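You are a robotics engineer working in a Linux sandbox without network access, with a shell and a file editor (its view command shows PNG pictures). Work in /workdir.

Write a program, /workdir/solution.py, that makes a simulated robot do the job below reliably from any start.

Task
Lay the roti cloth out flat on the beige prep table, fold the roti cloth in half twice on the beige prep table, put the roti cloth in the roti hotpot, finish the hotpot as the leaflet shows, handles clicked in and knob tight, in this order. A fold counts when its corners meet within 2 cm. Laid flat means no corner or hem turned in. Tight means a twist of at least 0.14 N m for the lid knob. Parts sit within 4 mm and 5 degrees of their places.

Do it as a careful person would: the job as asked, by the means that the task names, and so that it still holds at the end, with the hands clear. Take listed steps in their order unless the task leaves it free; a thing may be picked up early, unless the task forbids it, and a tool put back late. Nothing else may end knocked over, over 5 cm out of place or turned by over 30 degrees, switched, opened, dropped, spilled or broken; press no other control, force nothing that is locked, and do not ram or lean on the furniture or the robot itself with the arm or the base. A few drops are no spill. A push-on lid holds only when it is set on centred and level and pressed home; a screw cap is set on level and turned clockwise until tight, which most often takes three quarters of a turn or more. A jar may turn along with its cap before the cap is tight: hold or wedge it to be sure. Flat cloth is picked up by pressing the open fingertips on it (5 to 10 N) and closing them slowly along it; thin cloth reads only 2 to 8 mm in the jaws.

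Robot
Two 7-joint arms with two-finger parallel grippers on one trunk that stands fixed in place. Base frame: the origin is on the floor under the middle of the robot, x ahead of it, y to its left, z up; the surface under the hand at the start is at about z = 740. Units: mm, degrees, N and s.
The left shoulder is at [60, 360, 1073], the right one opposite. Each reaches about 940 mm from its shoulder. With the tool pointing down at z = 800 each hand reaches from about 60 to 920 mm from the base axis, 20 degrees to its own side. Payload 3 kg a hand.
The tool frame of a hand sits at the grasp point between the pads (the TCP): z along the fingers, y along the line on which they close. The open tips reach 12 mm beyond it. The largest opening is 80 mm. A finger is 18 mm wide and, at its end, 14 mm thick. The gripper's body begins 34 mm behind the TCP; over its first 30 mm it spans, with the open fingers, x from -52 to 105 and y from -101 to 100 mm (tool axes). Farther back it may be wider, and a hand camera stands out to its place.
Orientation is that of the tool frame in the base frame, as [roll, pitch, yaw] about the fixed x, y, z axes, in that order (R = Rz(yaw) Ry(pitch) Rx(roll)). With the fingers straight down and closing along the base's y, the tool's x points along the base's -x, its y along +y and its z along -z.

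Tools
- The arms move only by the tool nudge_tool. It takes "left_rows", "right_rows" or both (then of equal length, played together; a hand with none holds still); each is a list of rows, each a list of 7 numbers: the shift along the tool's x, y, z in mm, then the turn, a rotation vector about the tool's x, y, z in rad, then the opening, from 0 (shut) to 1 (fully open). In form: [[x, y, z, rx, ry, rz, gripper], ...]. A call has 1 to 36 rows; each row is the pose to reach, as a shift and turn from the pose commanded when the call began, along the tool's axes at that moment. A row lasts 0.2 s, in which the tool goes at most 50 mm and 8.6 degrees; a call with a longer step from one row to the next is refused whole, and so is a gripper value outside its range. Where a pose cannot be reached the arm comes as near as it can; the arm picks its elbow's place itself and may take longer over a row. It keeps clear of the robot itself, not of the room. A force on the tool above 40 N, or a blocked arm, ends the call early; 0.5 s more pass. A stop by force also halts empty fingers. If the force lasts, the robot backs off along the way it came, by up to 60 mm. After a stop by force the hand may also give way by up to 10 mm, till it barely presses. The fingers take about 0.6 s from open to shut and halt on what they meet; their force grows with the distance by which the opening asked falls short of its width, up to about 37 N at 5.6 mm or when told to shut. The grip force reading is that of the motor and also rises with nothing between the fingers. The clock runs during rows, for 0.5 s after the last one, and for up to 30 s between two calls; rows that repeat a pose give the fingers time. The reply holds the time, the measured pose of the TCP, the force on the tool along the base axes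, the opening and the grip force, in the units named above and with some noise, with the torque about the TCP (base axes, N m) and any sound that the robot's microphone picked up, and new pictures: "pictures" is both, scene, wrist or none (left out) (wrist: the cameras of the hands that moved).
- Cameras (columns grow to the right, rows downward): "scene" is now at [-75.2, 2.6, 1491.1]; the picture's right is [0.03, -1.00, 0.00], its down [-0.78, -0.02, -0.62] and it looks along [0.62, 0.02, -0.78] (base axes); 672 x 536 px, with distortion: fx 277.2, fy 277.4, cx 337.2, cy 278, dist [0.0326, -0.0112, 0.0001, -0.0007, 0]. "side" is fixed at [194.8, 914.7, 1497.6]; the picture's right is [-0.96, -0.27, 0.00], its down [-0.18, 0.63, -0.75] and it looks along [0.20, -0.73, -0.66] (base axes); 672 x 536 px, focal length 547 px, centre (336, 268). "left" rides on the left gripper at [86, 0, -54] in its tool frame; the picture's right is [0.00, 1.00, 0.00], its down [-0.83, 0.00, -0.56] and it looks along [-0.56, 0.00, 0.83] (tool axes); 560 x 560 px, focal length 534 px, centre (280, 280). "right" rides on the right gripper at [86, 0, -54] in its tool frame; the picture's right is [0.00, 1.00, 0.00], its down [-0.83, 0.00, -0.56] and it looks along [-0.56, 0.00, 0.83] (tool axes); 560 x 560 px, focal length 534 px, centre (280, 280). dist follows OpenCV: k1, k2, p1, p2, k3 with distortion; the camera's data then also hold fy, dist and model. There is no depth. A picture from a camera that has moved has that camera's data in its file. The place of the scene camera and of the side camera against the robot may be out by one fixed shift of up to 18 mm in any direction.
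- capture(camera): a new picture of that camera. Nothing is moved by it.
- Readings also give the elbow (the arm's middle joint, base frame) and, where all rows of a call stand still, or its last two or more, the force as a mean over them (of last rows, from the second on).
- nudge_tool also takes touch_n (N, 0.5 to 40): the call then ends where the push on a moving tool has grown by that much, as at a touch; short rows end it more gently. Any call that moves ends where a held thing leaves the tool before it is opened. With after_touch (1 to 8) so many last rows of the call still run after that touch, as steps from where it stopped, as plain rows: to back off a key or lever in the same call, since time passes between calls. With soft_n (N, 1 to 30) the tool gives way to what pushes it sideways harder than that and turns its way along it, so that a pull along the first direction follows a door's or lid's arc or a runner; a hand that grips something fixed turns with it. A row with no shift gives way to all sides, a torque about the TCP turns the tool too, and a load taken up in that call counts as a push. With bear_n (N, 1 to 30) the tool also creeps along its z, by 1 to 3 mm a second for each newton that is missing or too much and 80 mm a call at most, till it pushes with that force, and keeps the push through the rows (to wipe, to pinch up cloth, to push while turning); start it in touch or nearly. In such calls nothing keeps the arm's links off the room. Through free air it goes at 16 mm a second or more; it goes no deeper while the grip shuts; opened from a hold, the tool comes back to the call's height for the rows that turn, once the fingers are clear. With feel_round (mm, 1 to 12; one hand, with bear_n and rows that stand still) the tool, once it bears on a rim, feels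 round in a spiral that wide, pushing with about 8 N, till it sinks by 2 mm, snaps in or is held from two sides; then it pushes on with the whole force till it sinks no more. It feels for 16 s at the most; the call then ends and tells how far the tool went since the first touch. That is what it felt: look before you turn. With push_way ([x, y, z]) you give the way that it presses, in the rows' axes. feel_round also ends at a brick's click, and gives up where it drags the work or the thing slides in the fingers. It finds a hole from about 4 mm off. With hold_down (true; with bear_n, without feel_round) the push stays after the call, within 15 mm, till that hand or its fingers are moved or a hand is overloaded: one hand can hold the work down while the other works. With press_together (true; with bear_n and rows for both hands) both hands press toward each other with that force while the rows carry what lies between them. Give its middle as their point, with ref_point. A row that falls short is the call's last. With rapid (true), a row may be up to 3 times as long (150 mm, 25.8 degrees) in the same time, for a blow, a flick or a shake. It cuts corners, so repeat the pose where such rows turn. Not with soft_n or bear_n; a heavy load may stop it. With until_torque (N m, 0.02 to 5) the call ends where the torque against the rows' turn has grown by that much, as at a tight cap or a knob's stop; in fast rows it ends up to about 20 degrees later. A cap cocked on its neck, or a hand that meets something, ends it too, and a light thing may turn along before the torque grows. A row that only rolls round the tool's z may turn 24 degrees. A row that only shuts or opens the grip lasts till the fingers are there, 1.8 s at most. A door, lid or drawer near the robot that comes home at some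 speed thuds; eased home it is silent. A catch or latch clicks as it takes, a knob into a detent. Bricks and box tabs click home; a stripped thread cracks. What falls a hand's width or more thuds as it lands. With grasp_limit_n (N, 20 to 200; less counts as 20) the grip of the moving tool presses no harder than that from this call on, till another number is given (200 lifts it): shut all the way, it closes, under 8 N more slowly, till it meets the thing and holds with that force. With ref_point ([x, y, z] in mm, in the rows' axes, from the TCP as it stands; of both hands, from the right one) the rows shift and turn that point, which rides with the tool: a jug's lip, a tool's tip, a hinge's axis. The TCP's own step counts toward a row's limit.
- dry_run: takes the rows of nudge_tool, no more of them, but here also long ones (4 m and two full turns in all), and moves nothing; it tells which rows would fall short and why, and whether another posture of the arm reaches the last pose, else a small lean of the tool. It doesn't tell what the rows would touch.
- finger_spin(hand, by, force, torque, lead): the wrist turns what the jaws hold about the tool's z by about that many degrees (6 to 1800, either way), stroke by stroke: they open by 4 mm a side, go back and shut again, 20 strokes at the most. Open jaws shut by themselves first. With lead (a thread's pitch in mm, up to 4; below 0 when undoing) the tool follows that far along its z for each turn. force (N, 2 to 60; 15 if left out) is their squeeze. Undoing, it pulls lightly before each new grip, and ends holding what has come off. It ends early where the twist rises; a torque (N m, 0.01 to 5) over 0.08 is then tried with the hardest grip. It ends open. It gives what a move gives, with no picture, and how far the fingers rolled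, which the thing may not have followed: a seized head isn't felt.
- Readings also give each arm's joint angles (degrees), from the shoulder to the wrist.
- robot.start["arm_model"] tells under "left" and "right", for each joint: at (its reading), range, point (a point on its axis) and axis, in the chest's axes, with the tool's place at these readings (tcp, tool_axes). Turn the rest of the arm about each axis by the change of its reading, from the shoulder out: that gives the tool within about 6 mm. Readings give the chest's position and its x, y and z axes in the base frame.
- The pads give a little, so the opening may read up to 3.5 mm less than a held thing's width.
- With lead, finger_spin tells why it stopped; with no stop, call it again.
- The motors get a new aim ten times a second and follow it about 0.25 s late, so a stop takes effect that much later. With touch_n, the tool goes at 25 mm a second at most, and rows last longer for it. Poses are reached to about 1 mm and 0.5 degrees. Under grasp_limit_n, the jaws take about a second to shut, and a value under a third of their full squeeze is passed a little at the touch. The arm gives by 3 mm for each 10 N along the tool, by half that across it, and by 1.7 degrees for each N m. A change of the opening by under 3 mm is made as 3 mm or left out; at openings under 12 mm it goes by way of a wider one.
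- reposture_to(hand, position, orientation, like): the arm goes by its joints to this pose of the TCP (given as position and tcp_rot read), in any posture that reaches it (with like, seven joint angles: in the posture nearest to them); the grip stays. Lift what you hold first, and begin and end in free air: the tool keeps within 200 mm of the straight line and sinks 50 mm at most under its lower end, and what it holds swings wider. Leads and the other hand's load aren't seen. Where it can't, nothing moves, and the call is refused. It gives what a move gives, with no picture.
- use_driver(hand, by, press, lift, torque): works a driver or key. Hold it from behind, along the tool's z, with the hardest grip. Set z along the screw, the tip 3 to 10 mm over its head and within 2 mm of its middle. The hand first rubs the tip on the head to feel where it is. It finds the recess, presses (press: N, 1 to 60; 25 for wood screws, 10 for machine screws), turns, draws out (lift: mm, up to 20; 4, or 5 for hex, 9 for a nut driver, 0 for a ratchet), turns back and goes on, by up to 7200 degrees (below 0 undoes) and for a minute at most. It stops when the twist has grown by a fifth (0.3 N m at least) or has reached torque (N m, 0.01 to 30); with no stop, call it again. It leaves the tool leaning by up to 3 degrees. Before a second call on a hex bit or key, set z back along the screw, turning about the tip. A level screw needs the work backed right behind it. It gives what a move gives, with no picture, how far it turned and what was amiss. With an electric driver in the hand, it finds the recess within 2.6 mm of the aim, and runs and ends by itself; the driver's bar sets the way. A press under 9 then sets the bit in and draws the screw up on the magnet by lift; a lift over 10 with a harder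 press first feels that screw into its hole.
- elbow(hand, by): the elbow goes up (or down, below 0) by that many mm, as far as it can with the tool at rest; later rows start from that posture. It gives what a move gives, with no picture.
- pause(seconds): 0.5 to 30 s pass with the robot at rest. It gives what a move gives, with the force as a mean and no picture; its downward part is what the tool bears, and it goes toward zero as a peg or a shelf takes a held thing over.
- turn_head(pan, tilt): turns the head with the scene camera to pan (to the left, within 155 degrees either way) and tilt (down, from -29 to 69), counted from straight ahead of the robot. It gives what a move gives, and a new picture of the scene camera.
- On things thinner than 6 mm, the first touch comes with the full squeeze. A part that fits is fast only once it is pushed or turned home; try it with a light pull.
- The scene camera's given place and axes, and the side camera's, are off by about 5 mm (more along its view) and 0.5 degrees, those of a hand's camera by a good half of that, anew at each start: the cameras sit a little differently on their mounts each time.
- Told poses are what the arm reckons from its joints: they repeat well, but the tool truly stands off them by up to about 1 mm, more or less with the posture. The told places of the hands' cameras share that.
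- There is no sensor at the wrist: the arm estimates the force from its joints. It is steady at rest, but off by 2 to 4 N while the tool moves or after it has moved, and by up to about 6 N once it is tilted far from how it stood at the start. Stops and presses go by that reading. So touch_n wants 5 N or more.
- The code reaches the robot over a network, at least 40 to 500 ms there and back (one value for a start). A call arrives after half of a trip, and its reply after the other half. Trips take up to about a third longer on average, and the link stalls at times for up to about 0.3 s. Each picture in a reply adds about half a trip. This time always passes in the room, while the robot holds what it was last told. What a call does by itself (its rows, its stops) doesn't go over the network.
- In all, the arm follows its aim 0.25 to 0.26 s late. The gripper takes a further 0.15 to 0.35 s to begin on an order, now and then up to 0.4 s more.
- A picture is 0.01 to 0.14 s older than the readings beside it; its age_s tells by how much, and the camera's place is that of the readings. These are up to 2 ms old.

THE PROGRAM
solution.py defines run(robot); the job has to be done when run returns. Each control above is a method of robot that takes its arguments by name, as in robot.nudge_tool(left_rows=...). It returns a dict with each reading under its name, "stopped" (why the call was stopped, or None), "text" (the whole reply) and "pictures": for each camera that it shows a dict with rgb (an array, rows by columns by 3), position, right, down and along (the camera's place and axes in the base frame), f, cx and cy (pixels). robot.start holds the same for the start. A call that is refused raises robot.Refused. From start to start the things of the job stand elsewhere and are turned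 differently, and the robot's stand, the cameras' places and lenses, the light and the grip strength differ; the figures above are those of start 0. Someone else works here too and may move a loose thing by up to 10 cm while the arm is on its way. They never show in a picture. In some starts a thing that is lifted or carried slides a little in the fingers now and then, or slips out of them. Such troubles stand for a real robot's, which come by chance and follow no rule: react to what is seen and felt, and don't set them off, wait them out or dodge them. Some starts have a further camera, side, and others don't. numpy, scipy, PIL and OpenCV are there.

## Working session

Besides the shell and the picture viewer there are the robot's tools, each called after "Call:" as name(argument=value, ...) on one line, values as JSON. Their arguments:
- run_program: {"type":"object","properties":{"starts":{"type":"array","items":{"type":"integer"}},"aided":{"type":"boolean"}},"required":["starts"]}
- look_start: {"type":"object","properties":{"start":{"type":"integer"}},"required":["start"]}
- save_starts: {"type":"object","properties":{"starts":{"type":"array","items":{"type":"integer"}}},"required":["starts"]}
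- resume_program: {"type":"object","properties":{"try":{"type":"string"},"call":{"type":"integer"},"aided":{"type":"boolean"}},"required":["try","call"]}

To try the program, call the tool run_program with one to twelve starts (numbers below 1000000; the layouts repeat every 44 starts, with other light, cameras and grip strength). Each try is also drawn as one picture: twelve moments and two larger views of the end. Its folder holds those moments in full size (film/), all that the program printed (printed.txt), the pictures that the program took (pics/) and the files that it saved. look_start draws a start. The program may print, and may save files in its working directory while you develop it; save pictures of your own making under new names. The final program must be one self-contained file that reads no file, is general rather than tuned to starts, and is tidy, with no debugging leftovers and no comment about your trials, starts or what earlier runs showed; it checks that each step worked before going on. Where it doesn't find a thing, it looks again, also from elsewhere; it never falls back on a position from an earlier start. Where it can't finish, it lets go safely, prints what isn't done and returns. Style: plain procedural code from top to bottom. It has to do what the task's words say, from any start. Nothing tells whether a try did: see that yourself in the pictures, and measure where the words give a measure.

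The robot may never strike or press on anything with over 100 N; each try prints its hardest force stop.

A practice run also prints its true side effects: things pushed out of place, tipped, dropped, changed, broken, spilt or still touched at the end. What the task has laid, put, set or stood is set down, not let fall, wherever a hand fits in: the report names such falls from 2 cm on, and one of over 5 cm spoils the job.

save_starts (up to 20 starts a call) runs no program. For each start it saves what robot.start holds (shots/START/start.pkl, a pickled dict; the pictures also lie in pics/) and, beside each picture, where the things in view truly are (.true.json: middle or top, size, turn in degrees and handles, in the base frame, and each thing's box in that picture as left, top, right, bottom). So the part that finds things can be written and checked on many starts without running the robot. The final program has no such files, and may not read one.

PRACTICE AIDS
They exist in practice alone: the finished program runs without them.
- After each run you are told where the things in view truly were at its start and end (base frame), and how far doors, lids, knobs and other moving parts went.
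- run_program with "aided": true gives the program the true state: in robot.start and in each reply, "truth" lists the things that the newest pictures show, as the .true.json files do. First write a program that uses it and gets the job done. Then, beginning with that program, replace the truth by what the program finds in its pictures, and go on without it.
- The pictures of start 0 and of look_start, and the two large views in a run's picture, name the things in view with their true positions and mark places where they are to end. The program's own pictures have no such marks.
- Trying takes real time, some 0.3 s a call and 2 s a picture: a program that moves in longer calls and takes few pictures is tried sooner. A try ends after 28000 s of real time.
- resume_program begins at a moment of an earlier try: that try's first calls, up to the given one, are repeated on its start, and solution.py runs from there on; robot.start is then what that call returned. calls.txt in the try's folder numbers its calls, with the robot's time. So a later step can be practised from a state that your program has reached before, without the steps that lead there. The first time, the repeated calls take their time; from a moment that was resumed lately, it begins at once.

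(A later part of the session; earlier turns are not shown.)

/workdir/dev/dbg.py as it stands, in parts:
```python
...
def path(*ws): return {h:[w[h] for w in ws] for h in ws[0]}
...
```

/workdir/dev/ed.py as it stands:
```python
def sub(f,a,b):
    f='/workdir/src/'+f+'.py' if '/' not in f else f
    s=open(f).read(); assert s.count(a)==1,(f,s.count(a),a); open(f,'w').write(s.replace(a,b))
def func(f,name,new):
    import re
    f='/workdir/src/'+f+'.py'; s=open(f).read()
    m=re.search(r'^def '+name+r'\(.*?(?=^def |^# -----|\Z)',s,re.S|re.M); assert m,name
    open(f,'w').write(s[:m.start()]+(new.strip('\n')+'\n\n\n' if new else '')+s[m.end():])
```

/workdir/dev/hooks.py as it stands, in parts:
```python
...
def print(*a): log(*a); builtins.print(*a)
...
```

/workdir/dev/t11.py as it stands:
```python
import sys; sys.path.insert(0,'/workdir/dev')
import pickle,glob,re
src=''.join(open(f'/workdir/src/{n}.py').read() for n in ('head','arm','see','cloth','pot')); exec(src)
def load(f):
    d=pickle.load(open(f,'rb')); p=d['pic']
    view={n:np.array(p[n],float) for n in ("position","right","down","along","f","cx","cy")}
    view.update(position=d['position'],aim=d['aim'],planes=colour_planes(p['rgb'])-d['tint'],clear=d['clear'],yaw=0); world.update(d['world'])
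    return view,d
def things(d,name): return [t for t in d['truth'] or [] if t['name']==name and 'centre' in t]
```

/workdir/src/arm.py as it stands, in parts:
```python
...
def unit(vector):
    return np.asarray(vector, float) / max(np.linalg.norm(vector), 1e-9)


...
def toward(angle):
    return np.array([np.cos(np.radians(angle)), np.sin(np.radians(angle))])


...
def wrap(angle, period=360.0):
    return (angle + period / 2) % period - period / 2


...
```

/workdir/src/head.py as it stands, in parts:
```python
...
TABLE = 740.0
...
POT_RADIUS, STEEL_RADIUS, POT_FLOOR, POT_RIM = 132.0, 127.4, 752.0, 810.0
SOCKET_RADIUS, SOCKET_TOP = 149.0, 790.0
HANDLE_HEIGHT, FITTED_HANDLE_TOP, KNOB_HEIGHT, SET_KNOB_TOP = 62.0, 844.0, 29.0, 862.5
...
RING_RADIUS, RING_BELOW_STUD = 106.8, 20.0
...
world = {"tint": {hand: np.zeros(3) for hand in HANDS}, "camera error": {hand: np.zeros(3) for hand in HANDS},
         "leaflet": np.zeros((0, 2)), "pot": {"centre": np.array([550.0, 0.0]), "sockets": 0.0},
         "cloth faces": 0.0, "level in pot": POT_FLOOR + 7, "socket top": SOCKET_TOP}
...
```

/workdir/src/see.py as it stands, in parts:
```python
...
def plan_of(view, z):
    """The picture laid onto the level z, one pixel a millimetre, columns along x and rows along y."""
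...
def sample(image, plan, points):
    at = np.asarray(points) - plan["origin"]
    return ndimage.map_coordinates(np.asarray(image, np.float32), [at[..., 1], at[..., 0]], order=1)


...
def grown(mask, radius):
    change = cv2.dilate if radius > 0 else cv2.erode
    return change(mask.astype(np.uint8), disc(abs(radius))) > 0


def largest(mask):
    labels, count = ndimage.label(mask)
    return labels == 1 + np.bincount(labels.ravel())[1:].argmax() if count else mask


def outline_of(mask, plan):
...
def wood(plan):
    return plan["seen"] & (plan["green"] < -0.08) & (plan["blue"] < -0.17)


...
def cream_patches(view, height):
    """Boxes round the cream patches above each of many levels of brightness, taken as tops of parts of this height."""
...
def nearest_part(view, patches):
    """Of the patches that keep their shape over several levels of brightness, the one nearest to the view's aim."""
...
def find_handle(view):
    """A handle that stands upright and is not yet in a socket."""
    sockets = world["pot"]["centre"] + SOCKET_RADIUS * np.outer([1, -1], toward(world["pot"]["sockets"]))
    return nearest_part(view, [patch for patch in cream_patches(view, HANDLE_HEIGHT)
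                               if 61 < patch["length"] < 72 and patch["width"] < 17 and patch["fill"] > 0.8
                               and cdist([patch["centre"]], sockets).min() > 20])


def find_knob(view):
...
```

View /workdir/dev/v.png

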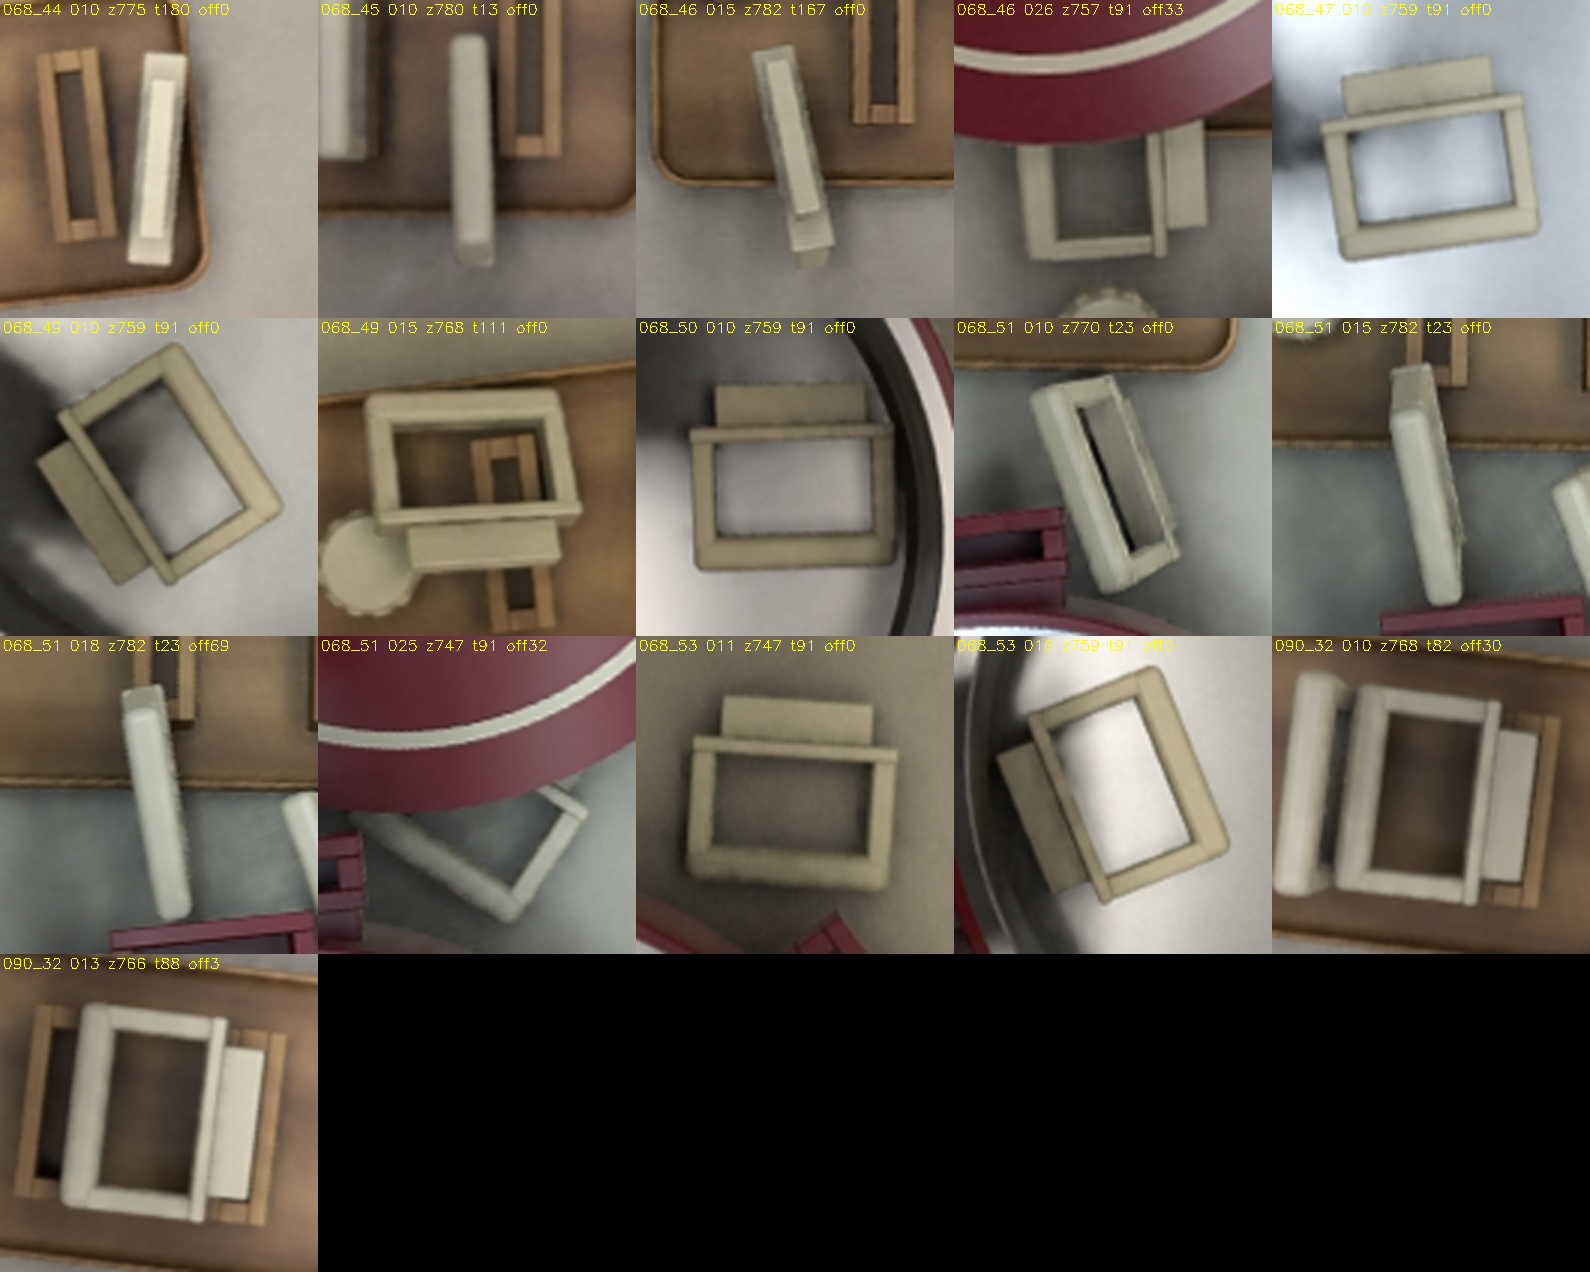

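```bash
cd /workdir && cp -r src old/src_090 && cat > /tmp/e.py <<'E'
import sys; sys.path.insert(0,'/workdir/dev')
from ed import *
func('see','find_lid','''def fit_ring(cameras, rays):
    """The lid whose cream ring these rays graze: the top of its stud and its upward normal."""
    def misses(lid):
        normal = unit([*lid[3:], 1])
        points = cameras + rays * (((lid[:3] - cameras) @ normal) / (rays @ normal))[:, None]
        return np.append(np.linalg.norm(points - lid[:3], axis=1) - RING_RADIUS, lid[3:])

    fit = optimize.least_squares(misses, [*(cameras + rays).mean(axis=0), 0, 0], loss="soft_l1", f_scale=0.5, x_scale=[1, 1, 1, 0.01, 0.01])
    normal = unit([*fit.x[3:], 1])
    stud = fit.x[:3] + RING_BELOW_STUD * normal
    if np.median(np.abs(fit.fun)) > 1.5:
        return None
    return {"centre": stud[:2], "top": stud[2], "normal": normal, "cameras": cameras, "rays": rays}


def find_lid(view):
    """The lid, by the edge of the red disc inside its ring. One view tells its tilt only roughly."""
    plan = plan_of(view, POT_RIM)
    red = ndimage.binary_fill_holes(largest(grown(plan["seen"] & (plan["green"] < -0.25) & (plan["blue"] > -0.15), -2)))
    if red.sum() < 12000:
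        return None
    edge = outline_of(grown(red, 2), plan)[::4]
    edge = edge[sample(grown(plan["seen"], -6), plan, edge) > 0.99]
    cameras = np.tile(view["position"], (len(edge), 1))
    return fit_ring(cameras, np.insert(edge, 2, POT_RIM, axis=1) - cameras) if len(edge) > 50 else None''')
E
python3 /tmp/e.py; cat > dev/t32.py <<'E'
exec(open('/workdir/dev/t11.py').read())
import time
E=[];E2=[]
for run in sorted(sum((glob.glob(f'/workdir/runs/{p}') for p in sys.argv[1:]),[])):
    prev=None
    for f in sorted(glob.glob(run+'/*.pkl')):
        d=pickle.load(open(f,'rb'))
        if not d['truth'] or not np.any(d['world']['camera error']['right']): continue
        v,d=load(f); T=things(d,'hotpot lid'); r=find_lid(v); tag=f.split('/')[3]+':'+f.split('/')[4][:3]
        if not T:
            if r: print('FALSE',tag)
            continue
        t=T[0]; off=np.linalg.norm(t['centre'][:2]-v['aim'])
        if r is None:
            if off<130: print('MISS',tag,round(off),t['tilt'])
            prev=None; continue
        def err(r): return np.array([*(r['centre']-18*r['normal'][:2]-t['centre'][:2]),r['top']-18*r['normal'][2]-t['centre'][2],np.degrees(np.arccos(r['normal'][2]))-t['tilt']])
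        e=err(r)
        if off<25 and t['tilt']<2: E.append(e)
        if np.abs(e[:3]).max()>12 or t['tilt']>2: print('one',tag,round(off),t['tilt'],e.round(1),len(r['rays']))
        if prev and prev[1]==t['centre'] and np.linalg.norm(prev[0]['cameras'][0]-r['cameras'][0])>40:
            r2=fit_ring(*(np.vstack([prev[0][k],r[k]]) for k in ('cameras','rays')))
            print('   two',tag,round(np.linalg.norm(prev[0]['cameras'][0]-r['cameras'][0])),t['tilt'],r2 and err(r2).round(1))
        prev=(r,t['centre'])
e=np.array(E); print(len(e),e.mean(0).round(2),e.std(0).round(2),np.abs(e).max(0).round(1))
E
time python3 dev/t32.py '089_*' '090_*' 078_start8
```

```text
   two 078_start8:045 52 0 [-0.8 -1.8  0.1  1.2]
one 078_start8:046 184 19 [ 1.3 -2.7 -3.8  1.2] 63
one 078_start8:047 62 19 [ 0.7 -2.4  0.  -0.1] 168
   two 078_start8:047 133 19 [ 0.7 -2.6  0.6  0.3]
one 078_start8:048 14 19 [-4.3 20.1  0.5 -0.5] 173
   two 078_start8:048 60 19 [ 0.5 -2.3  0.4  0.1]
one 078_start8:049 11 19 [ 0.2 -1.7  0.3  0.2] 173
one 078_start8:050 12 19 [-0.2 -2.5 -0.2  0.1] 172
one 078_start8:051 11 19 [-0.5 -2.5  0.6  0. ] 172
   two 089_start0:047 59 0 [-0.7 -0.   0.   1.3]
   two 089_start31:041 41 0 [ 0.1 -1.3 -1.1  1.2]
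   two 089_start33:046 44 0 [-0.2 -0.3  0.9  1.2]
   two 089_start34:092 63 0 [0.3 0.6 1.3 0.9]
   two 089_start35:042 87 0 [-0.5 -0.8  0.4  1.1]
   two 089_start35:051 44 0 [-1.4  0.4  1.3  2.1]
   two 089_start35:052 43 0 [ 0.  -0.8  1.4  1.6]
   two 089_start35:054 42 0 [ 1.3 -1.2  1.1  3.6]
   two 089_start35:055 79 0 [-0.3 -0.6  1.   1.8]
one 089_start35:056 160 0 [-86.5 -40.2 318.    0. ] 101
   two 089_start35:056 218 0 [1.5 0.7 0.7 3.9]
one 089_start35:057 170 0 [  5.6 -68.8 317.    0. ] 95
   two 089_start35:057 297 0 None
   two 089_start35:060 44 0 [0.6 0.3 1.  1. ]
   two 089_start35:061 79 0 [-0.4 -0.5  1.1  1.5]
one 089_start35:062 160 0 [-87.3 -40.6 317.6   0. ] 100
   two 089_start35:062 220 0 [1.4 0.6 1.  3.2]
one 090_start16:017 41 18 [ -3.4 -10.4   2.4 -16.8] 182
one 090_start16:018 15 18 [ -3.7 -17.8   2.2  -7.9] 184
   two 090_start16:018 46 18 [-0.5  1.4  1.   0.9]
one 090_start16:019 74 18 [-1.5  1.   0.9 -0.3] 129
   two 090_start16:019 77 18 [-1.3  0.9  0.9 -0. ]
one 090_start16:020 8 18 [ -4.8 -19.7   1.7  -4.3] 186
   two 090_start16:020 69 18 [-1.4  1.   0.8 -0.2]
one 090_start16:021 138 18 [-0.2 -0.7  0.9 -0.9] 75
   two 090_start16:021 140 18 [-1.   0.2  0.6 -0.9]
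one 090_start16:022 197 18 [ 0.5  2.5  1.  -1.1] 54
   two 090_start16:022 296 18 [-0.3  0.4  1.3  1.3]
46 [-0.27 -0.53  0.49  2.43] [1.01 1.39 0.87 0.74] [2.6 2.8 2.1 3.6]
real	0m42.241s
user	0m30.179s
sys	0m7.083s
```

```bash
cd /workdir && sed -i 's/ - RING_RADIUS, lid\[3:\])/ - RING_RADIUS, 200 * lid[3:])/; s/    if np.median(np.abs(fit.fun)) > 1.5:/    if np.median(np.abs(fit.fun)) > 2.5 or not TABLE < stud[2] < TABLE + 170:/' src/see.py && python3 dev/t32.py '089_*' '090_*' 078_start8
```

```text
   two 078_start8:045 52 0 [-0.5 -1.2  0.   0. ]
one 078_start8:046 184 19 [  1.9  -5.6  41.3 -18.8] 63
one 078_start8:047 62 19 [ 0.6 -2.3 -0.2 -0.2] 168
   two 078_start8:047 133 19 [ 0.7 -2.6  0.5  0.3]
one 078_start8:048 14 19 [ -3.5   8.9  -6.8 -18.6] 173
   two 078_start8:048 60 19 [ 0.5 -2.2  0.3  0. ]
one 078_start8:049 11 19 [ -3.6   9.3  -7.8 -18.9] 173
one 078_start8:050 12 19 [ -4.    8.3  -8.4 -18.9] 172
one 078_start8:051 11 19 [ -4.2   8.4  -7.3 -18.9] 172
   two 089_start0:047 59 0 [-1.1 -0.5 -0.2  0.2]
   two 089_start31:041 41 0 [ 0.5 -0.7 -1.2  0.1]
   two 089_start33:046 44 0 [-0.2  0.4  0.9  0. ]
   two 089_start34:092 63 0 [0.1 0.3 1.2 0.1]
   two 089_start35:042 87 0 [-0.5 -0.5  0.3  0.6]
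   two 089_start35:051 44 0 [-0.2  0.3  1.2  0.1]
   two 089_start35:052 43 0 [0.  0.2 1.2 0.1]
   two 089_start35:054 42 0 [0.1 0.5 0.8 0.1]
   two 089_start35:055 79 0 [-0.2 -0.3  0.9  1.4]
   two 089_start35:056 218 0 [1.4 0.4 0.4 2.5]
   two 089_start35:060 44 0 [0.1 0.5 1.  0. ]
   two 089_start35:061 79 0 [-0.3 -0.3  1.   1. ]
   two 089_start35:062 220 0 [1.4 0.4 1.  2.2]
one 090_start16:017 41 18 [ -3.6  -9.9   2.1 -17.8] 182
one 090_start16:018 15 18 [ -3.9 -17.6   2.   -8.4] 184
   two 090_start16:018 46 18 [ -3.5 -10.1   1.1 -17.3]
one 090_start16:019 74 18 [-1.6  0.8  0.4 -0.6] 129
   two 090_start16:019 77 18 [-1.4  0.8  0.8 -0.1]
one 090_start16:020 8 18 [ -4.7 -19.5   1.5  -4.7] 186
   two 090_start16:020 69 18 [-1.4  0.9  0.7 -0.3]
one 090_start16:021 138 18 [ -1.9  -3.8 -11.4 -17.9] 75
   two 090_start16:021 140 18 [-1.2 -0.   0.4 -1.3]
one 090_start16:022 197 18 [ -2.4  10.3  22.9 -17.9] 54
   two 090_start16:022 296 18 [-0.4  0.4  2.2  1.1]
46 [-0.31 -0.07  0.28  0.01] [0.6  0.49 0.89 0.01] [1.7 1.1 1.8 0. ]
```

```bash
cd /workdir && cat > /tmp/e.py <<'E'
import sys; sys.path.insert(0,'/workdir/dev')
from ed import *
func('see','cream_patches','''def cream_patches(view, height):
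    """Boxes round the cream patches above each of many levels of brightness, taken as tops of parts of this height.
    A patch's bulge leads from the middle of its box to its middle of area."""
    plan = plan_of(view, TABLE + height)
    cream = plan["seen"] & (np.hypot(plan["green"], plan["blue"] + 0.025) < 0.07)
    in_tray = cv2.blur(wood(plan).astype(np.float32), (61, 61)) > 0.3
    sockets = world["pot"]["centre"] + SOCKET_RADIUS * np.outer([1, -1], toward(world["pot"]["sockets"]))
    camera, patches = view["position"], []
    for level in np.arange(plan["light"].max() - 2, plan["light"].max(), 0.03):
        mask = grown(grown(cream & (plan["light"] > level), -1), 1).astype(np.uint8)
        for contour in cv2.findContours(mask, cv2.RETR_LIST, cv2.CHAIN_APPROX_SIMPLE)[0]:
            area, (at, size, angle) = -cv2.contourArea(contour, True), cv2.minAreaRect(contour)
            if 400 < area < 4600:
                centre, moments = plan["origin"] + at, cv2.moments(contour)
                in_pot = np.linalg.norm(centre - world["pot"]["centre"]) < POT_RADIUS
                top = height + (world["level in pot"] if in_pot else TABLE + 5 * in_tray[int(at[1]), int(at[0])])
                scale, fitted = (camera[2] - np.array([top, FITTED_HANDLE_TOP])) / (camera[2] - TABLE - height)
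                if cdist([camera[:2] + fitted * (centre - camera[:2])], sockets).min() > 20:
                    patches.append({"centre": camera[:2] + scale * (centre - camera[:2]), "top": top, "fill": area / np.prod(size),
                                    "length": scale * max(size), "width": scale * min(size), "heading": angle + 90 * (size[0] < size[1]),
                                    "bulge": np.array([moments["m10"], moments["m01"]]) / area - at})
    return patches''')
func('see','nearest_part','''def nearest_part(view, patches):
    """Of the patches that keep their shape over several levels of brightness, the one nearest to the view's aim."""
    for patch in sorted(patches, key=lambda patch: np.linalg.norm(patch["centre"] - view["aim"])):
        same = [other for other in patches if np.linalg.norm(other["centre"] - patch["centre"]) < 6 and abs(other["length"] - patch["length"]) < 3]
        if len(same) > 2:
            part = {name: np.mean([other[name] for other in same], axis=0) for name in ("centre", "top", "width", "bulge","length","fill")}
            return {**part, "n":len(same), "heading": patch["heading"] + np.mean([wrap(other["heading"] - patch["heading"], 180) for other in same])}
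    return None''')
func('see','find_handle','''def find_handle(view):
    """A handle that stands upright and is not yet in a socket."""
    return nearest_part(view, [patch for patch in cream_patches(view, HANDLE_HEIGHT)
                               if 61 < patch["length"] < 72 and patch["width"] < 17 and patch["fill"] > 0.8])


def find_fallen(view, name):
    """A handle or a knob, in whatever way it lies."""
    shortest, longest, narrowest = {"handle": (62, 82, 10), "knob": (28, 46, 24)}[name]
    return nearest_part(view, [patch for patch in cream_patches(view, 12)
                               if shortest < patch["length"] < longest and patch["width"] > narrowest and patch["fill"] > 0.7])''')
E
python3 /tmp/e.py; cat > dev/t33.py <<'E'
exec(open('/workdir/dev/t11.py').read())
for run in sorted(sum((glob.glob(f'/workdir/runs/{p}') for p in sys.argv[1:]),[])):
    for f in sorted(glob.glob(run+'/*.pkl')):
        d=pickle.load(open(f,'rb'))
        if not d['truth'] or not np.any(d['world']['camera error']['right']): continue
        v,d=load(f); tag=f.split('/')[3][:3]+f.split('/')[3][9:].rjust(3,'_')+':'+f.split('/')[4][:3]
        pots=things(d,'roti hotpot')
        if pots: world['pot']={'centre':np.array(pots[0]['centre'][:2]),'sockets':pots[0]['yaw']+90}
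        for name,full in (('handle','hotpot handle'),('knob','lid knob')):
            T=things(d,full); near=[t for t in T if t['tilt']>6 and t['centre'][2]>700 and np.linalg.norm(t['centre'][:2]-v['aim'])<100]
            r=find_fallen(v,name)
            if r is None:
                if near: print('MISS',name,tag,[(round(np.linalg.norm(t['centre'][:2]-v['aim'])),t['tilt'],t['centre'][2]) for t in near])
                continue
            t=min(T,key=lambda t:np.linalg.norm(t['centre'][:2]-r['centre']),default=None)
            s=f"{r['length']:.0f}x{r['width']:.0f} f{r['fill']:.2f} n{r['n']}"
            if t is None or np.linalg.norm(t['centre'][:2]-r['centre'])>28: print('FALSE',name,tag,r['centre'].round(),s,'off',round(np.linalg.norm(r['centre']-v['aim']))); continue
            if t in near: print('ok',name,tag,round(np.linalg.norm(t['centre'][:2]-v['aim'])),t['tilt'],t['centre'][2],s,(r['centre']-t['centre'][:2]).round(1),round(wrap(r['heading']-t['yaw'],180)),'bulge',round(r['bulge']@toward(t['yaw']+90),1), t['yaw'])
E
time python3 dev/t33.py '068_start4[4-9]' '068_start5*' 089_start35 '090_*' > /tmp/o.txt; grep -c FALSE /tmp/o.txt; grep -v FALSE /tmp/o.txt | sort | cut -c1-110; grep FALSE /tmp/o.txt | head -40
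```

```text
1
MISS handle 068_46:024 [(66, 91, 757.0)]
MISS handle 068_46:026 [(33, 91, 757.0)]
MISS handle 068_51:023 [(77, 91, 747.0)]
MISS handle 068_51:025 [(32, 91, 747.0)]
MISS handle 068_53:026 [(87, 91, 759.0)]
MISS knob 068_51:019 [(0, 70, 757.0)]
MISS knob 089_35:050 [(14, 152, 849.0)]
ok handle 068_44:010 0 180 775.0 75x15 f0.88 n52 [-0.7  0. ] 0 bulge -0.0 95.0
ok handle 068_45:009 44 13 780.0 78x16 f0.84 n3 [ -0.7 -10.9] -1 bulge 0.4 -92.0
ok handle 068_45:010 0 13 780.0 76x12 f0.89 n3 [-1.9 -6.1] 0 bulge 0.0 -92.0
ok handle 068_45:017 99 13 780.0 76x11 f0.83 n7 [14.7 -0.8] -4 bulge -0.1 -92.0
ok handle 068_45:018 70 13 780.0 74x12 f0.88 n7 [ 9.1 -9. ] -3 bulge -0.0 -92.0
ok handle 068_45:019 100 13 780.0 77x11 f0.84 n8 [12.4  2.6] -3 bulge 0.1 -92.0
ok handle 068_47:009 97 91 759.0 66x60 f0.89 n48 [-3.2 -1.2] 0 bulge 1.4 -8.0
ok handle 068_47:010 0 91 759.0 67x60 f0.89 n46 [-0.9 -0.8] 0 bulge 1.5 -8.0
ok handle 068_47:015 0 91 759.0 66x60 f0.90 n47 [-1.1 -0.8] 0 bulge 1.5 -8.0
ok handle 068_47:020 50 91 759.0 66x60 f0.90 n48 [-1.5 -1.9] 0 bulge 1.5 -8.0
ok handle 068_49:010 0 91 759.0 67x60 f0.89 n35 [-1.9 -1. ] 0 bulge -1.7 57.0
ok handle 068_49:014 89 111 768.0 72x41 f0.93 n6 [ -4.9 -10. ] 2 bulge 0.1 -2.0
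ok handle 068_49:015 0 111 768.0 72x44 f0.90 n6 [-0.8 -7.2] -1 bulge 0.4 -2.0
ok handle 068_49:017 43 111 768.0 72x43 f0.87 n6 [ 0.6 -8.4] 0 bulge 0.2 -2.0
ok handle 068_49:018 76 111 768.0 73x41 f0.86 n8 [  0.4 -10.9] 1 bulge 0.3 -2.0
ok handle 068_49:026 92 91 759.0 66x60 f0.90 n39 [-3.   1.2] 1 bulge -1.7 57.0
ok handle 068_50:009 41 91 759.0 65x60 f0.90 n25 [ 0.5 -1.7] 0 bulge 1.6 -2.0
ok handle 068_50:010 0 91 759.0 66x60 f0.90 n29 [-1.1 -0.3] 0 bulge 1.3 -2.0
ok handle 068_50:014 56 91 759.0 65x60 f0.91 n30 [-0.  -2.6] 1 bulge 1.5 -2.0
ok handle 068_50:015 0 91 759.0 66x60 f0.89 n30 [-0.5 -0.6] 0 bulge 1.3 -2.0
ok handle 068_51:009 59 23 770.0 72x12 f0.72 n3 [-8.7 -4.6] -4 bulge -0.3 -110.0
ok handle 068_51:010 0 23 770.0 73x13 f0.76 n8 [-9.9  3.5] -1 bulge -0.6 -110.0
ok handle 068_51:014 18 23 782.0 75x20 f0.71 n7 [-0.4 11.1] 0 bulge -1.1 -102.0
ok handle 068_51:015 0 23 782.0 73x18 f0.77 n11 [0.3 8.9] 0 bulge -0.9 -102.0
ok handle 068_51:017 79 23 782.0 72x15 f0.79 n9 [ 5.9 19.6] 3 bulge 0.0 -102.0
ok handle 068_51:018 69 23 782.0 75x13 f0.79 n5 [ 0.  -0.1] 2 bulge 0.4 -100.0
ok handle 068_53:015 88 91 759.0 66x61 f0.89 n35 [-1.1 -3.6] 0 bulge -1.9 68.0
ok handle 068_53:016 0 91 759.0 65x60 f0.90 n28 [-1.3 -1.3] 0 bulge -1.5 68.0
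ok handle 068_53:021 53 91 759.0 65x60 f0.90 n37 [-2.5 -1.3] -1 bulge -1.6 68.0
ok handle 090_32:010 30 82 768.0 71x64 f0.90 n24 [0.8 0.7] 0 bulge -1.5 -83.0
ok handle 090_32:013 3 88 766.0 71x64 f0.90 n51 [1.8 0.8] 0 bulge -1.4 -83.0
ok handle 090_32:014 22 88 766.0 70x64 f0.91 n48 [ 1.9 -0.5] 0 bulge -1.5 -83.0
ok knob 068_45:018 75 180 758.0 34x34 f0.77 n48 [-1.8 -0.2] -40 bulge 0.0 70.0
ok knob 068_45:019 0 180 758.0 31x30 f0.78 n8 [-1.3  0.8] 19 bulge -0.2 70.0
ok knob 068_53:020 0 180 754.0 30x29 f0.77 n6 [-0.5 -2.3] -18 bulge -0.1 131.0
ok knob 089_35:048 0 180 754.0 32x31 f0.74 n5 [ 1.1 -0. ] 18 bulge -0.4 -142.0
ok knob 089_35:049 5 152 849.0 36x35 f0.77 n37 [-1.   0.1] 69 bulge 0.2 -69.0
ok knob 089_35:051 6 152 849.0 37x35 f0.73 n46 [-0.8  1.8] 24 bulge -0.1 -69.0
ok knob 089_35:057 98 115 768.0 40x35 f0.74 n6 [-3.8 -1.8] -81 bulge 0.4 171.0
ok knob 089_35:058 1 115 768.0 39x35 f0.75 n5 [0.9 0.1] -86 bulge 0.1 171.0
ok knob 089_35:064 2 90 762.0 32x30 f0.76 n5 [-0.1  0.8] 1 bulge -0.9 -118.0
ok knob 089_35:065 0 90 761.0 35x31 f0.73 n54 [-0.1 -0. ] 1 bulge -1.1 -118.0
ok knob 089_35:066 1 90 761.0 34x31 f0.74 n58 [-0.4  0.4] -1 bulge -0.9 -119.0
ok knob 089_35:067 1 90 761.0 31x30 f0.75 n5 [0.6 0.9] 1 bulge -0.8 -119.0
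FALSE handle 068_50:025 [607.  47.] 64x18 f0.75 n10 off 139
real	2m25.620s
user	2m4.684s
sys	0m30.272s
```

```bash
cd /workdir && cat > dev/t34.py <<'E'
exec(open('/workdir/dev/t11.py').read())
ims=[]
for spec in sys.argv[1:]:
    run,n=spec.split(':'); v,d=load(glob.glob(f'/workdir/runs/{run}/{int(n):03d}_*.pkl')[0])
    print(spec,[f"{p['length']:.0f}x{p['width']:.0f}f{p['fill']*100:.0f}" for p in cream_patches(v,12) if np.linalg.norm(p['centre']-v['aim'])<30][::2])
    p=plan_of(v,752); c=(v['aim']-p['origin']).astype(int); s=np.s_[c[1]-55:c[1]+55,c[0]-55:c[0]+55]
    L=p['light'][s]; ims.append(np.vstack([cv2.resize(np.clip(a,0,255).astype(np.uint8),(330,330),interpolation=cv2.INTER_NEAREST) for a in ((L-L.max()+1)*255,255-np.hypot(p['green'],p['blue']+.025)[s]*1800)]))
cv2.imwrite('/workdir/dev/v.png',np.hstack(ims))
E
python3 dev/t34.py 068_start53:11 068_start46:15 068_start51:19 089_start35:50
```

```text
068_start53:11 ['43x24f79', '39x21f78', '34x19f71', '48x12f81']
068_start46:15 ['76x15f59', '59x13f60', '58x12f59']
068_start51:19 ['36x31f71', '36x30f65', '32x18f81', '31x16f82']
089_start35:50 ['36x35f64', '36x35f64', '36x35f64', '36x35f64', '36x35f64', '36x35f64', '36x35f64', '36x35f64', '36x35f64', '36x35f64', '36x35f64', '36x35f64', '36x35f64', '36x35f64', '36x35f64', '36x35f64', '36x35f64', '36x35f64', '36x35f64', '37x33f64', '37x33f64', '37x33f64', '27x26f80', '28x23f72', '214x159f3']
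```

View /workdir/dev/v.png

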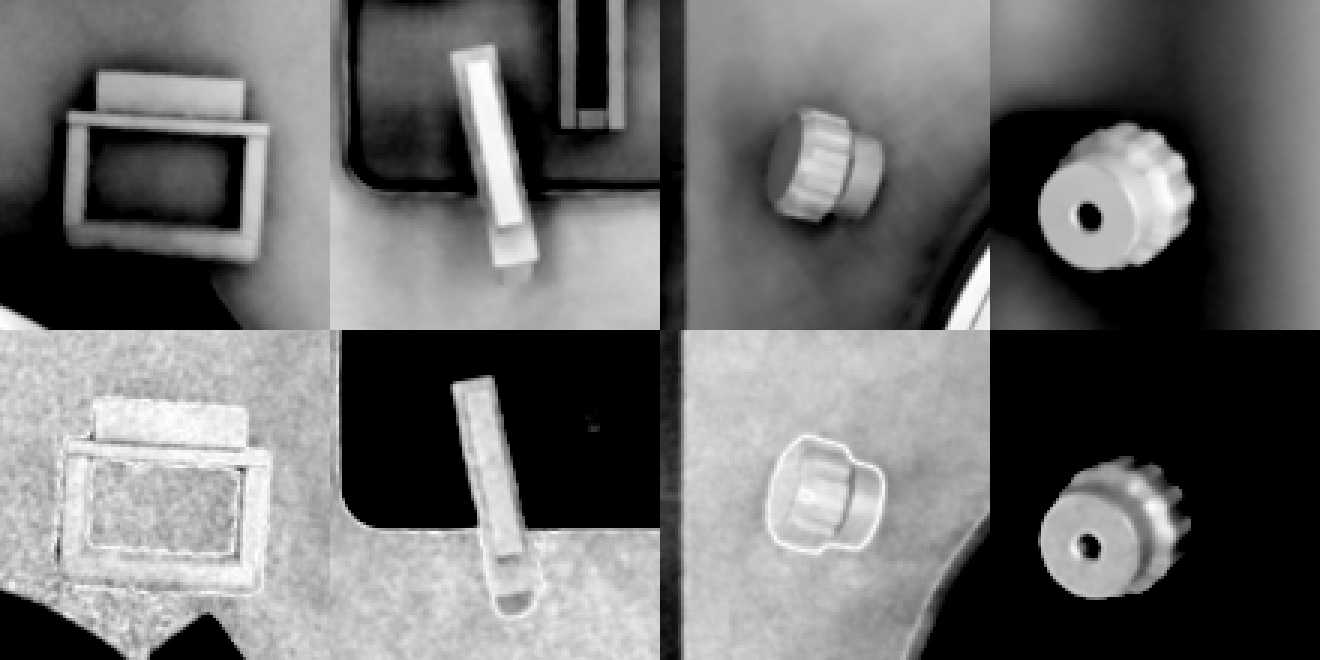

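```bash
cd /workdir && cat > /tmp/e.py <<'E'
import sys; sys.path.insert(0,'/workdir/dev')
from ed import *
sub('see','''    for level in np.arange(plan["light"].max() - 2, plan["light"].max(), 0.03):
        mask = grown(grown(cream & (plan["light"] > level), -1), 1).astype(np.uint8)''','''    total, share = (cv2.GaussianBlur(image.astype(np.float32), (0, 0), 18) for image in (cream * plan["light"], cream))
    contrast = plan["light"] - total / np.maximum(share, 1e-3)
    for level in np.arange(-0.4, 0.5, 0.02):
        mask = grown(grown(cream & (contrast > level), -1), 1).astype(np.uint8)''')
sub('see','patch["width"] > narrowest and patch["fill"] > 0.7','patch["width"] > narrowest and patch["fill"] > 0.6')
E
python3 /tmp/e.py; sed -i "s/            if t in near: print/            if near and t not in near: print('OTHER',name,tag)\n            if t in near: print/" dev/t33.py;  (python3 dev/t33.py '068_start4[4-9]' '068_start5*' 089_start35 '090_*' > /tmp/o.txt &  python3 dev/t13.py 'runs/0[78]9_*/0[3-9]*.pkl' > /tmp/o2.txt; wait); grep -c FALSE /tmp/o.txt; grep -v FALSE /tmp/o.txt | sort | grep -v '91 759' | cut -c1-110; grep FALSE /tmp/o.txt | head -40; cat /tmp/o2.txt | tail -40
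```

```text
9
MISS handle 068_46:024 [(66, 91, 757.0)]
MISS handle 068_46:026 [(33, 91, 757.0)]
MISS handle 068_50:025 [(95, 91, 759.0)]
MISS handle 068_51:023 [(77, 91, 747.0)]
MISS handle 068_51:025 [(32, 91, 747.0)]
MISS handle 068_53:026 [(87, 91, 759.0)]
OTHER handle 068_44:012
OTHER handle 068_44:013
OTHER handle 068_44:024
OTHER handle 068_45:012
OTHER handle 068_45:013
OTHER handle 068_45:020
OTHER handle 068_46:015
OTHER handle 068_46:017
OTHER handle 068_46:018
OTHER handle 068_46:019
OTHER handle 068_46:020
OTHER handle 068_51:012
OTHER handle 090_32:011
ok handle 068_44:010 0 180 775.0 74x14 f0.80 n25 [-0.4 -0. ] -1 bulge 0.1 95.0
ok handle 068_45:009 44 13 780.0 74x15 f0.69 n3 [  1.  -10.7] 3 bulge -0.5 -92.0
ok handle 068_45:010 0 13 780.0 81x13 f0.74 n4 [-1.9 -2.2] 0 bulge 0.3 -92.0
ok handle 068_45:017 99 13 780.0 76x11 f0.76 n6 [15.4  0.2] -3 bulge -0.4 -92.0
ok handle 068_45:018 70 13 780.0 73x12 f0.77 n6 [10.  -8.2] -1 bulge -0.5 -92.0
ok handle 068_45:019 100 13 780.0 77x12 f0.74 n6 [13.3  3.7] -2 bulge -0.5 -92.0
ok handle 068_49:014 89 111 768.0 72x42 f0.92 n8 [ -5.1 -10.7] 1 bulge 0.5 -2.0
ok handle 068_49:015 0 111 768.0 72x45 f0.90 n10 [-1.1 -7.4] -1 bulge 0.4 -2.0
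ok handle 068_49:017 43 111 768.0 73x44 f0.86 n8 [ 0.2 -8.9] 0 bulge 0.4 -2.0
ok handle 068_49:018 76 111 768.0 74x41 f0.84 n8 [  0.1 -11.4] 1 bulge 0.5 -2.0
ok handle 068_51:009 59 23 770.0 73x13 f0.69 n8 [-9.2 -4. ] -5 bulge 0.0 -110.0
ok handle 068_51:010 0 23 770.0 73x13 f0.76 n14 [-10.    3.8] -1 bulge -0.4 -110.0
ok handle 068_51:014 18 23 782.0 75x20 f0.72 n12 [-0.3 11.2] 0 bulge -1.1 -102.0
ok handle 068_51:015 0 23 782.0 73x18 f0.77 n14 [0.4 9.2] 0 bulge -0.9 -102.0
ok handle 068_51:017 79 23 782.0 72x15 f0.80 n11 [ 5.8 19.9] 3 bulge 0.2 -102.0
ok handle 068_51:018 69 23 782.0 73x12 f0.82 n5 [0.6 1.8] 1 bulge -0.0 -100.0
ok handle 068_53:010 80 91 747.0 68x60 f0.87 n4 [-0.3 -1.2] 0 bulge 1.7 4.0
ok handle 068_53:011 0 91 747.0 67x60 f0.88 n5 [-0.6 -1.4] 0 bulge 1.6 4.0
ok handle 090_32:010 30 82 768.0 71x63 f0.90 n18 [1.1 0.7] 0 bulge -1.6 -83.0
ok handle 090_32:013 3 88 766.0 70x63 f0.90 n19 [2.  0.8] 0 bulge -1.5 -83.0
ok handle 090_32:014 22 88 766.0 70x64 f0.90 n20 [ 2.1 -0.5] 0 bulge -1.5 -83.0
ok knob 068_45:018 75 180 758.0 34x33 f0.75 n17 [-2.2 -0.9] -50 bulge 0.0 70.0
ok knob 068_45:019 0 180 758.0 33x33 f0.77 n13 [-1.7  0.1] 46 bulge -0.1 70.0
ok knob 068_51:019 0 70 757.0 36x31 f0.72 n5 [2.  1.3] -8 bulge -1.1 -67.0
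ok knob 068_53:020 0 180 754.0 30x29 f0.77 n7 [-0.6 -1.5] -2 bulge -0.1 131.0
ok knob 089_35:048 0 180 754.0 31x30 f0.74 n3 [0.3 0.6] 67 bulge 0.3 -142.0
ok knob 089_35:049 5 152 849.0 36x34 f0.69 n19 [-0.8  0.7] 58 bulge -0.4 -69.0
ok knob 089_35:050 14 152 849.0 36x34 f0.64 n16 [-1.3  2. ] 45 bulge -1.3 -69.0
ok knob 089_35:051 6 152 849.0 37x34 f0.73 n18 [-0.6  2. ] 26 bulge -0.3 -69.0
ok knob 089_35:057 98 115 768.0 39x33 f0.72 n8 [-3.6 -1.5] -80 bulge -0.0 171.0
ok knob 089_35:058 1 115 768.0 38x32 f0.72 n10 [1.3 0.4] -83 bulge 0.1 171.0
ok knob 089_35:064 2 90 762.0 32x30 f0.76 n5 [-0.3  0.4] 0 bulge -0.9 -118.0
ok knob 089_35:065 0 90 761.0 34x30 f0.74 n13 [-0.1  0.1] 1 bulge -1.0 -118.0
ok knob 089_35:066 1 90 761.0 33x30 f0.74 n17 [-0.3  0.6] 0 bulge -0.9 -119.0
ok knob 089_35:067 1 90 761.0 31x29 f0.74 n5 [0.3 0.4] -17 bulge -0.8 -119.0
FALSE handle 068_46:021 [261. -98.] 69x17 f0.72 n3 off 191
FALSE knob 068_51:018 [ 546. -199.] 34x26 f0.70 n3 off 65
FALSE handle 068_53:024 [ 336. -217.] 71x65 f0.61 n5 off 192
FALSE handle 089_35:056 [243. -54.] 78x59 f0.68 n16 off 164
FALSE handle 089_35:062 [242. -56.] 70x60 f0.71 n17 off 164
FALSE handle 090_16:006 [408.  16.] 70x13 f0.69 n3 off 209
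FALSE handle 090_20:009 [413. -40.] 69x18 f0.76 n3 off 207
FALSE handle 090_20:016 [412. -37.] 69x19 f0.70 n3 off 213
FALSE handle 090_32:018 [ 224. -555.] 70x27 f0.72 n3 off 184
FALSE k 079_start20:042 [698. 318.] [514.0, -337.0, 758.0]
MISS h 089_start0:034 [(49, 809.0), (22, 809.0)]
big h 089_start0:041 [-0.8 -0.3 -7.   0.1]
MISS h 089_start18:033 [(29, 809.0), (36, 809.0)]
MISS k 089_start18:033 [(76, 773.0)]
FALSE k 089_start27:038 [708.  -3.] [431.0, -347.0, 758.0]
MISS h 089_start27:040 [(37, 809.0), (51, 809.0)]
MISS k 089_start27:040 [(77, 773.0)]
MISS h 089_start28:038 [(22, 809.0), (55, 809.0)]
MISS k 089_start28:038 [(63, 773.0)]
MISS h 089_start30:032 [(36, 809.0), (100, 809.0)]
MISS k 089_start30:032 [(13, 773.0)]
big h 089_start31:038 [ 1.1  0.2 -7.   0.3]
MISS h 089_start32:031 [(42, 809.0), (35, 809.0)]
MISS k 089_start32:031 [(87, 773.0)]
big h 089_start32:044 [ 2.1 -0.2 -2.   0.4]
MISS h 089_start33:033 [(14, 809.0), (51, 809.0)]
MISS k 089_start33:033 [(62, 773.0)]
MISS h 089_start34:079 [(54, 809.0), (28, 809.0)]
MISS k 089_start34:079 [(100, 773.0)]
big h 089_start34:086 [ 0.4  1.1 -7.  -0.9]
big h 089_start34:089 [ 0.5  0.7 -7.  -0.7]
tilted k 089_start35:048 180 [0.2 0.6 0.  0. ]
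big k 089_start35:051 [  1.    0.9 -22.    0. ]
tilted k 089_start35:051 152 [  1.    0.9 -22.    0. ]
big k 089_start35:058 [  0.9  -0.  -25.    0. ]
tilted k 089_start35:058 115 [  0.9  -0.  -25.    0. ]
big k 089_start35:064 [ -2.1   1.2 -10.    0. ]
tilted k 089_start35:064 90 [ -2.1   1.2 -10.    0. ]
big k 089_start35:065 [ 0.   0.1 -9.   0. ]
tilted k 089_start35:065 90 [ 0.   0.1 -9.   0. ]
big k 089_start35:066 [-0.1  1.  -9.   0. ]
tilted k 089_start35:066 90 [-0.1  1.  -9.   0. ]
big k 089_start35:067 [ 0.4  0.6 -9.   0. ]
tilted k 089_start35:067 90 [ 0.4  0.6 -9.   0. ]
h 24 mean [ 0.34  0.15 -2.83 -0.06] sd [0.97 0.38 1.86 0.43] max [2.1 1.1 7.  1. ]
k 9 mean [-0.35  0.15  1.    0.  ] sd [0.44 0.42 0.   0.  ] max [1.1 1.  1.  0. ]
l 38 mean [-0.3   0.03  0.47  0.  ] sd [0.6  0.41 0.83 0.  ] max [1.7 1.  1.8 0. ]
```

```bash
cd /workdir && cat > dev/t35.py <<'E'
exec(open('/workdir/dev/t11.py').read())
U=[]
for f in sorted(sum((glob.glob(f'/workdir/runs/{p}/*.pkl') for p in sys.argv[1:]),[])):
    d=pickle.load(open(f,'rb')); T=things(d,'lid knob')
    if not T or np.linalg.norm(np.array(T[0]['centre'][:2])-d['aim'])>100 or not np.any(d['tint']): continue
    v,d=load(f); t=T[0]; k=find_knob(v)
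    if k is None: 
        print('none',f[14:-11],t['tilt'],round(np.linalg.norm(np.array(T[0]['centre'][:2])-d['aim']))); continue
    p=plan_of(v,k['top']); m=np.hypot(p['x']-k['centre'][0],p['y']-k['centre'][1])<10; r=np.ptp(p['light'][m])
    if t['tilt']>8 or r>.12: print(f[14:-11],t['tilt'],round(float(r),2),round(np.linalg.norm(k['centre']-v['aim'])))
    else: U.append(r)
print(len(U),np.percentile(U,[50,90,99,100]))
E
python3 dev/t35.py '068_*' '089_*' '090_*' '078_*' '079_*'
```

```text
Traceback (most recent call last):
  File "/workdir/dev/t35.py", line 6, in <module>
    v,d=load(f); t=T[0]; k=find_knob(v)
                           ~~~~~~~~~^^^
  File "<string>", line 530, in find_knob
  File "<string>", line 486, in cream_patches
KeyError: 'sockets'
```

```bash
cd /workdir && sed -i "s/world.update(d\['world'\])/world.update(d['world']); world['pot'].setdefault('sockets',0)/" dev/t11.py && python3 dev/t35.py '068_*' '089_*' '090_*' '078_*' '079_*'
```

```text
068_start44/01 0 0.17 9
068_start44/01 0 0.15 0
none 068_start44/02 0 80
none 068_start44/02 0 88
068_start45/01 180 0.9 72
068_start45/01 180 0.68 2
068_start46/01 0 0.22 11
068_start46/02 0 0.23 0
068_start46/02 0 0.26 88
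068_start47/01 0 0.28 24
068_start47/01 0 0.25 2
none 068_start49/01 0 45
none 068_start49/01 0 89
none 068_start49/017 0 2
none 068_start49/018 0 41
068_start51/01 70 0.52 3
068_start53/02 180 0.76 1
078_start2 0 0.13 2
078_start24/044 0 0.13 79
089_start 0 0.13 1
089_start3 0 0.14 6
089_start32/037 0 0.13 78
089_start3 0 0.14 10
089_start35/048 180 0.73 0
none 089_start35/049 152 5
none 089_start35/050 152 14
089_start35/051 152 2.09 5
089_start35/057 115 0.25 97
089_start35/058 115 0.35 0
089_start35/064 90 0.48 4
089_start35/065 90 0.47 0
089_start35/066 90 0.53 0
089_start35/067 90 0.47 1
090_start16/007 0 0.12 75
090_start32/007 0 0.13 79
090_start32/014 0 0.13 81
249 [0.0646099  0.09597576 0.10919862 0.11891214]
```

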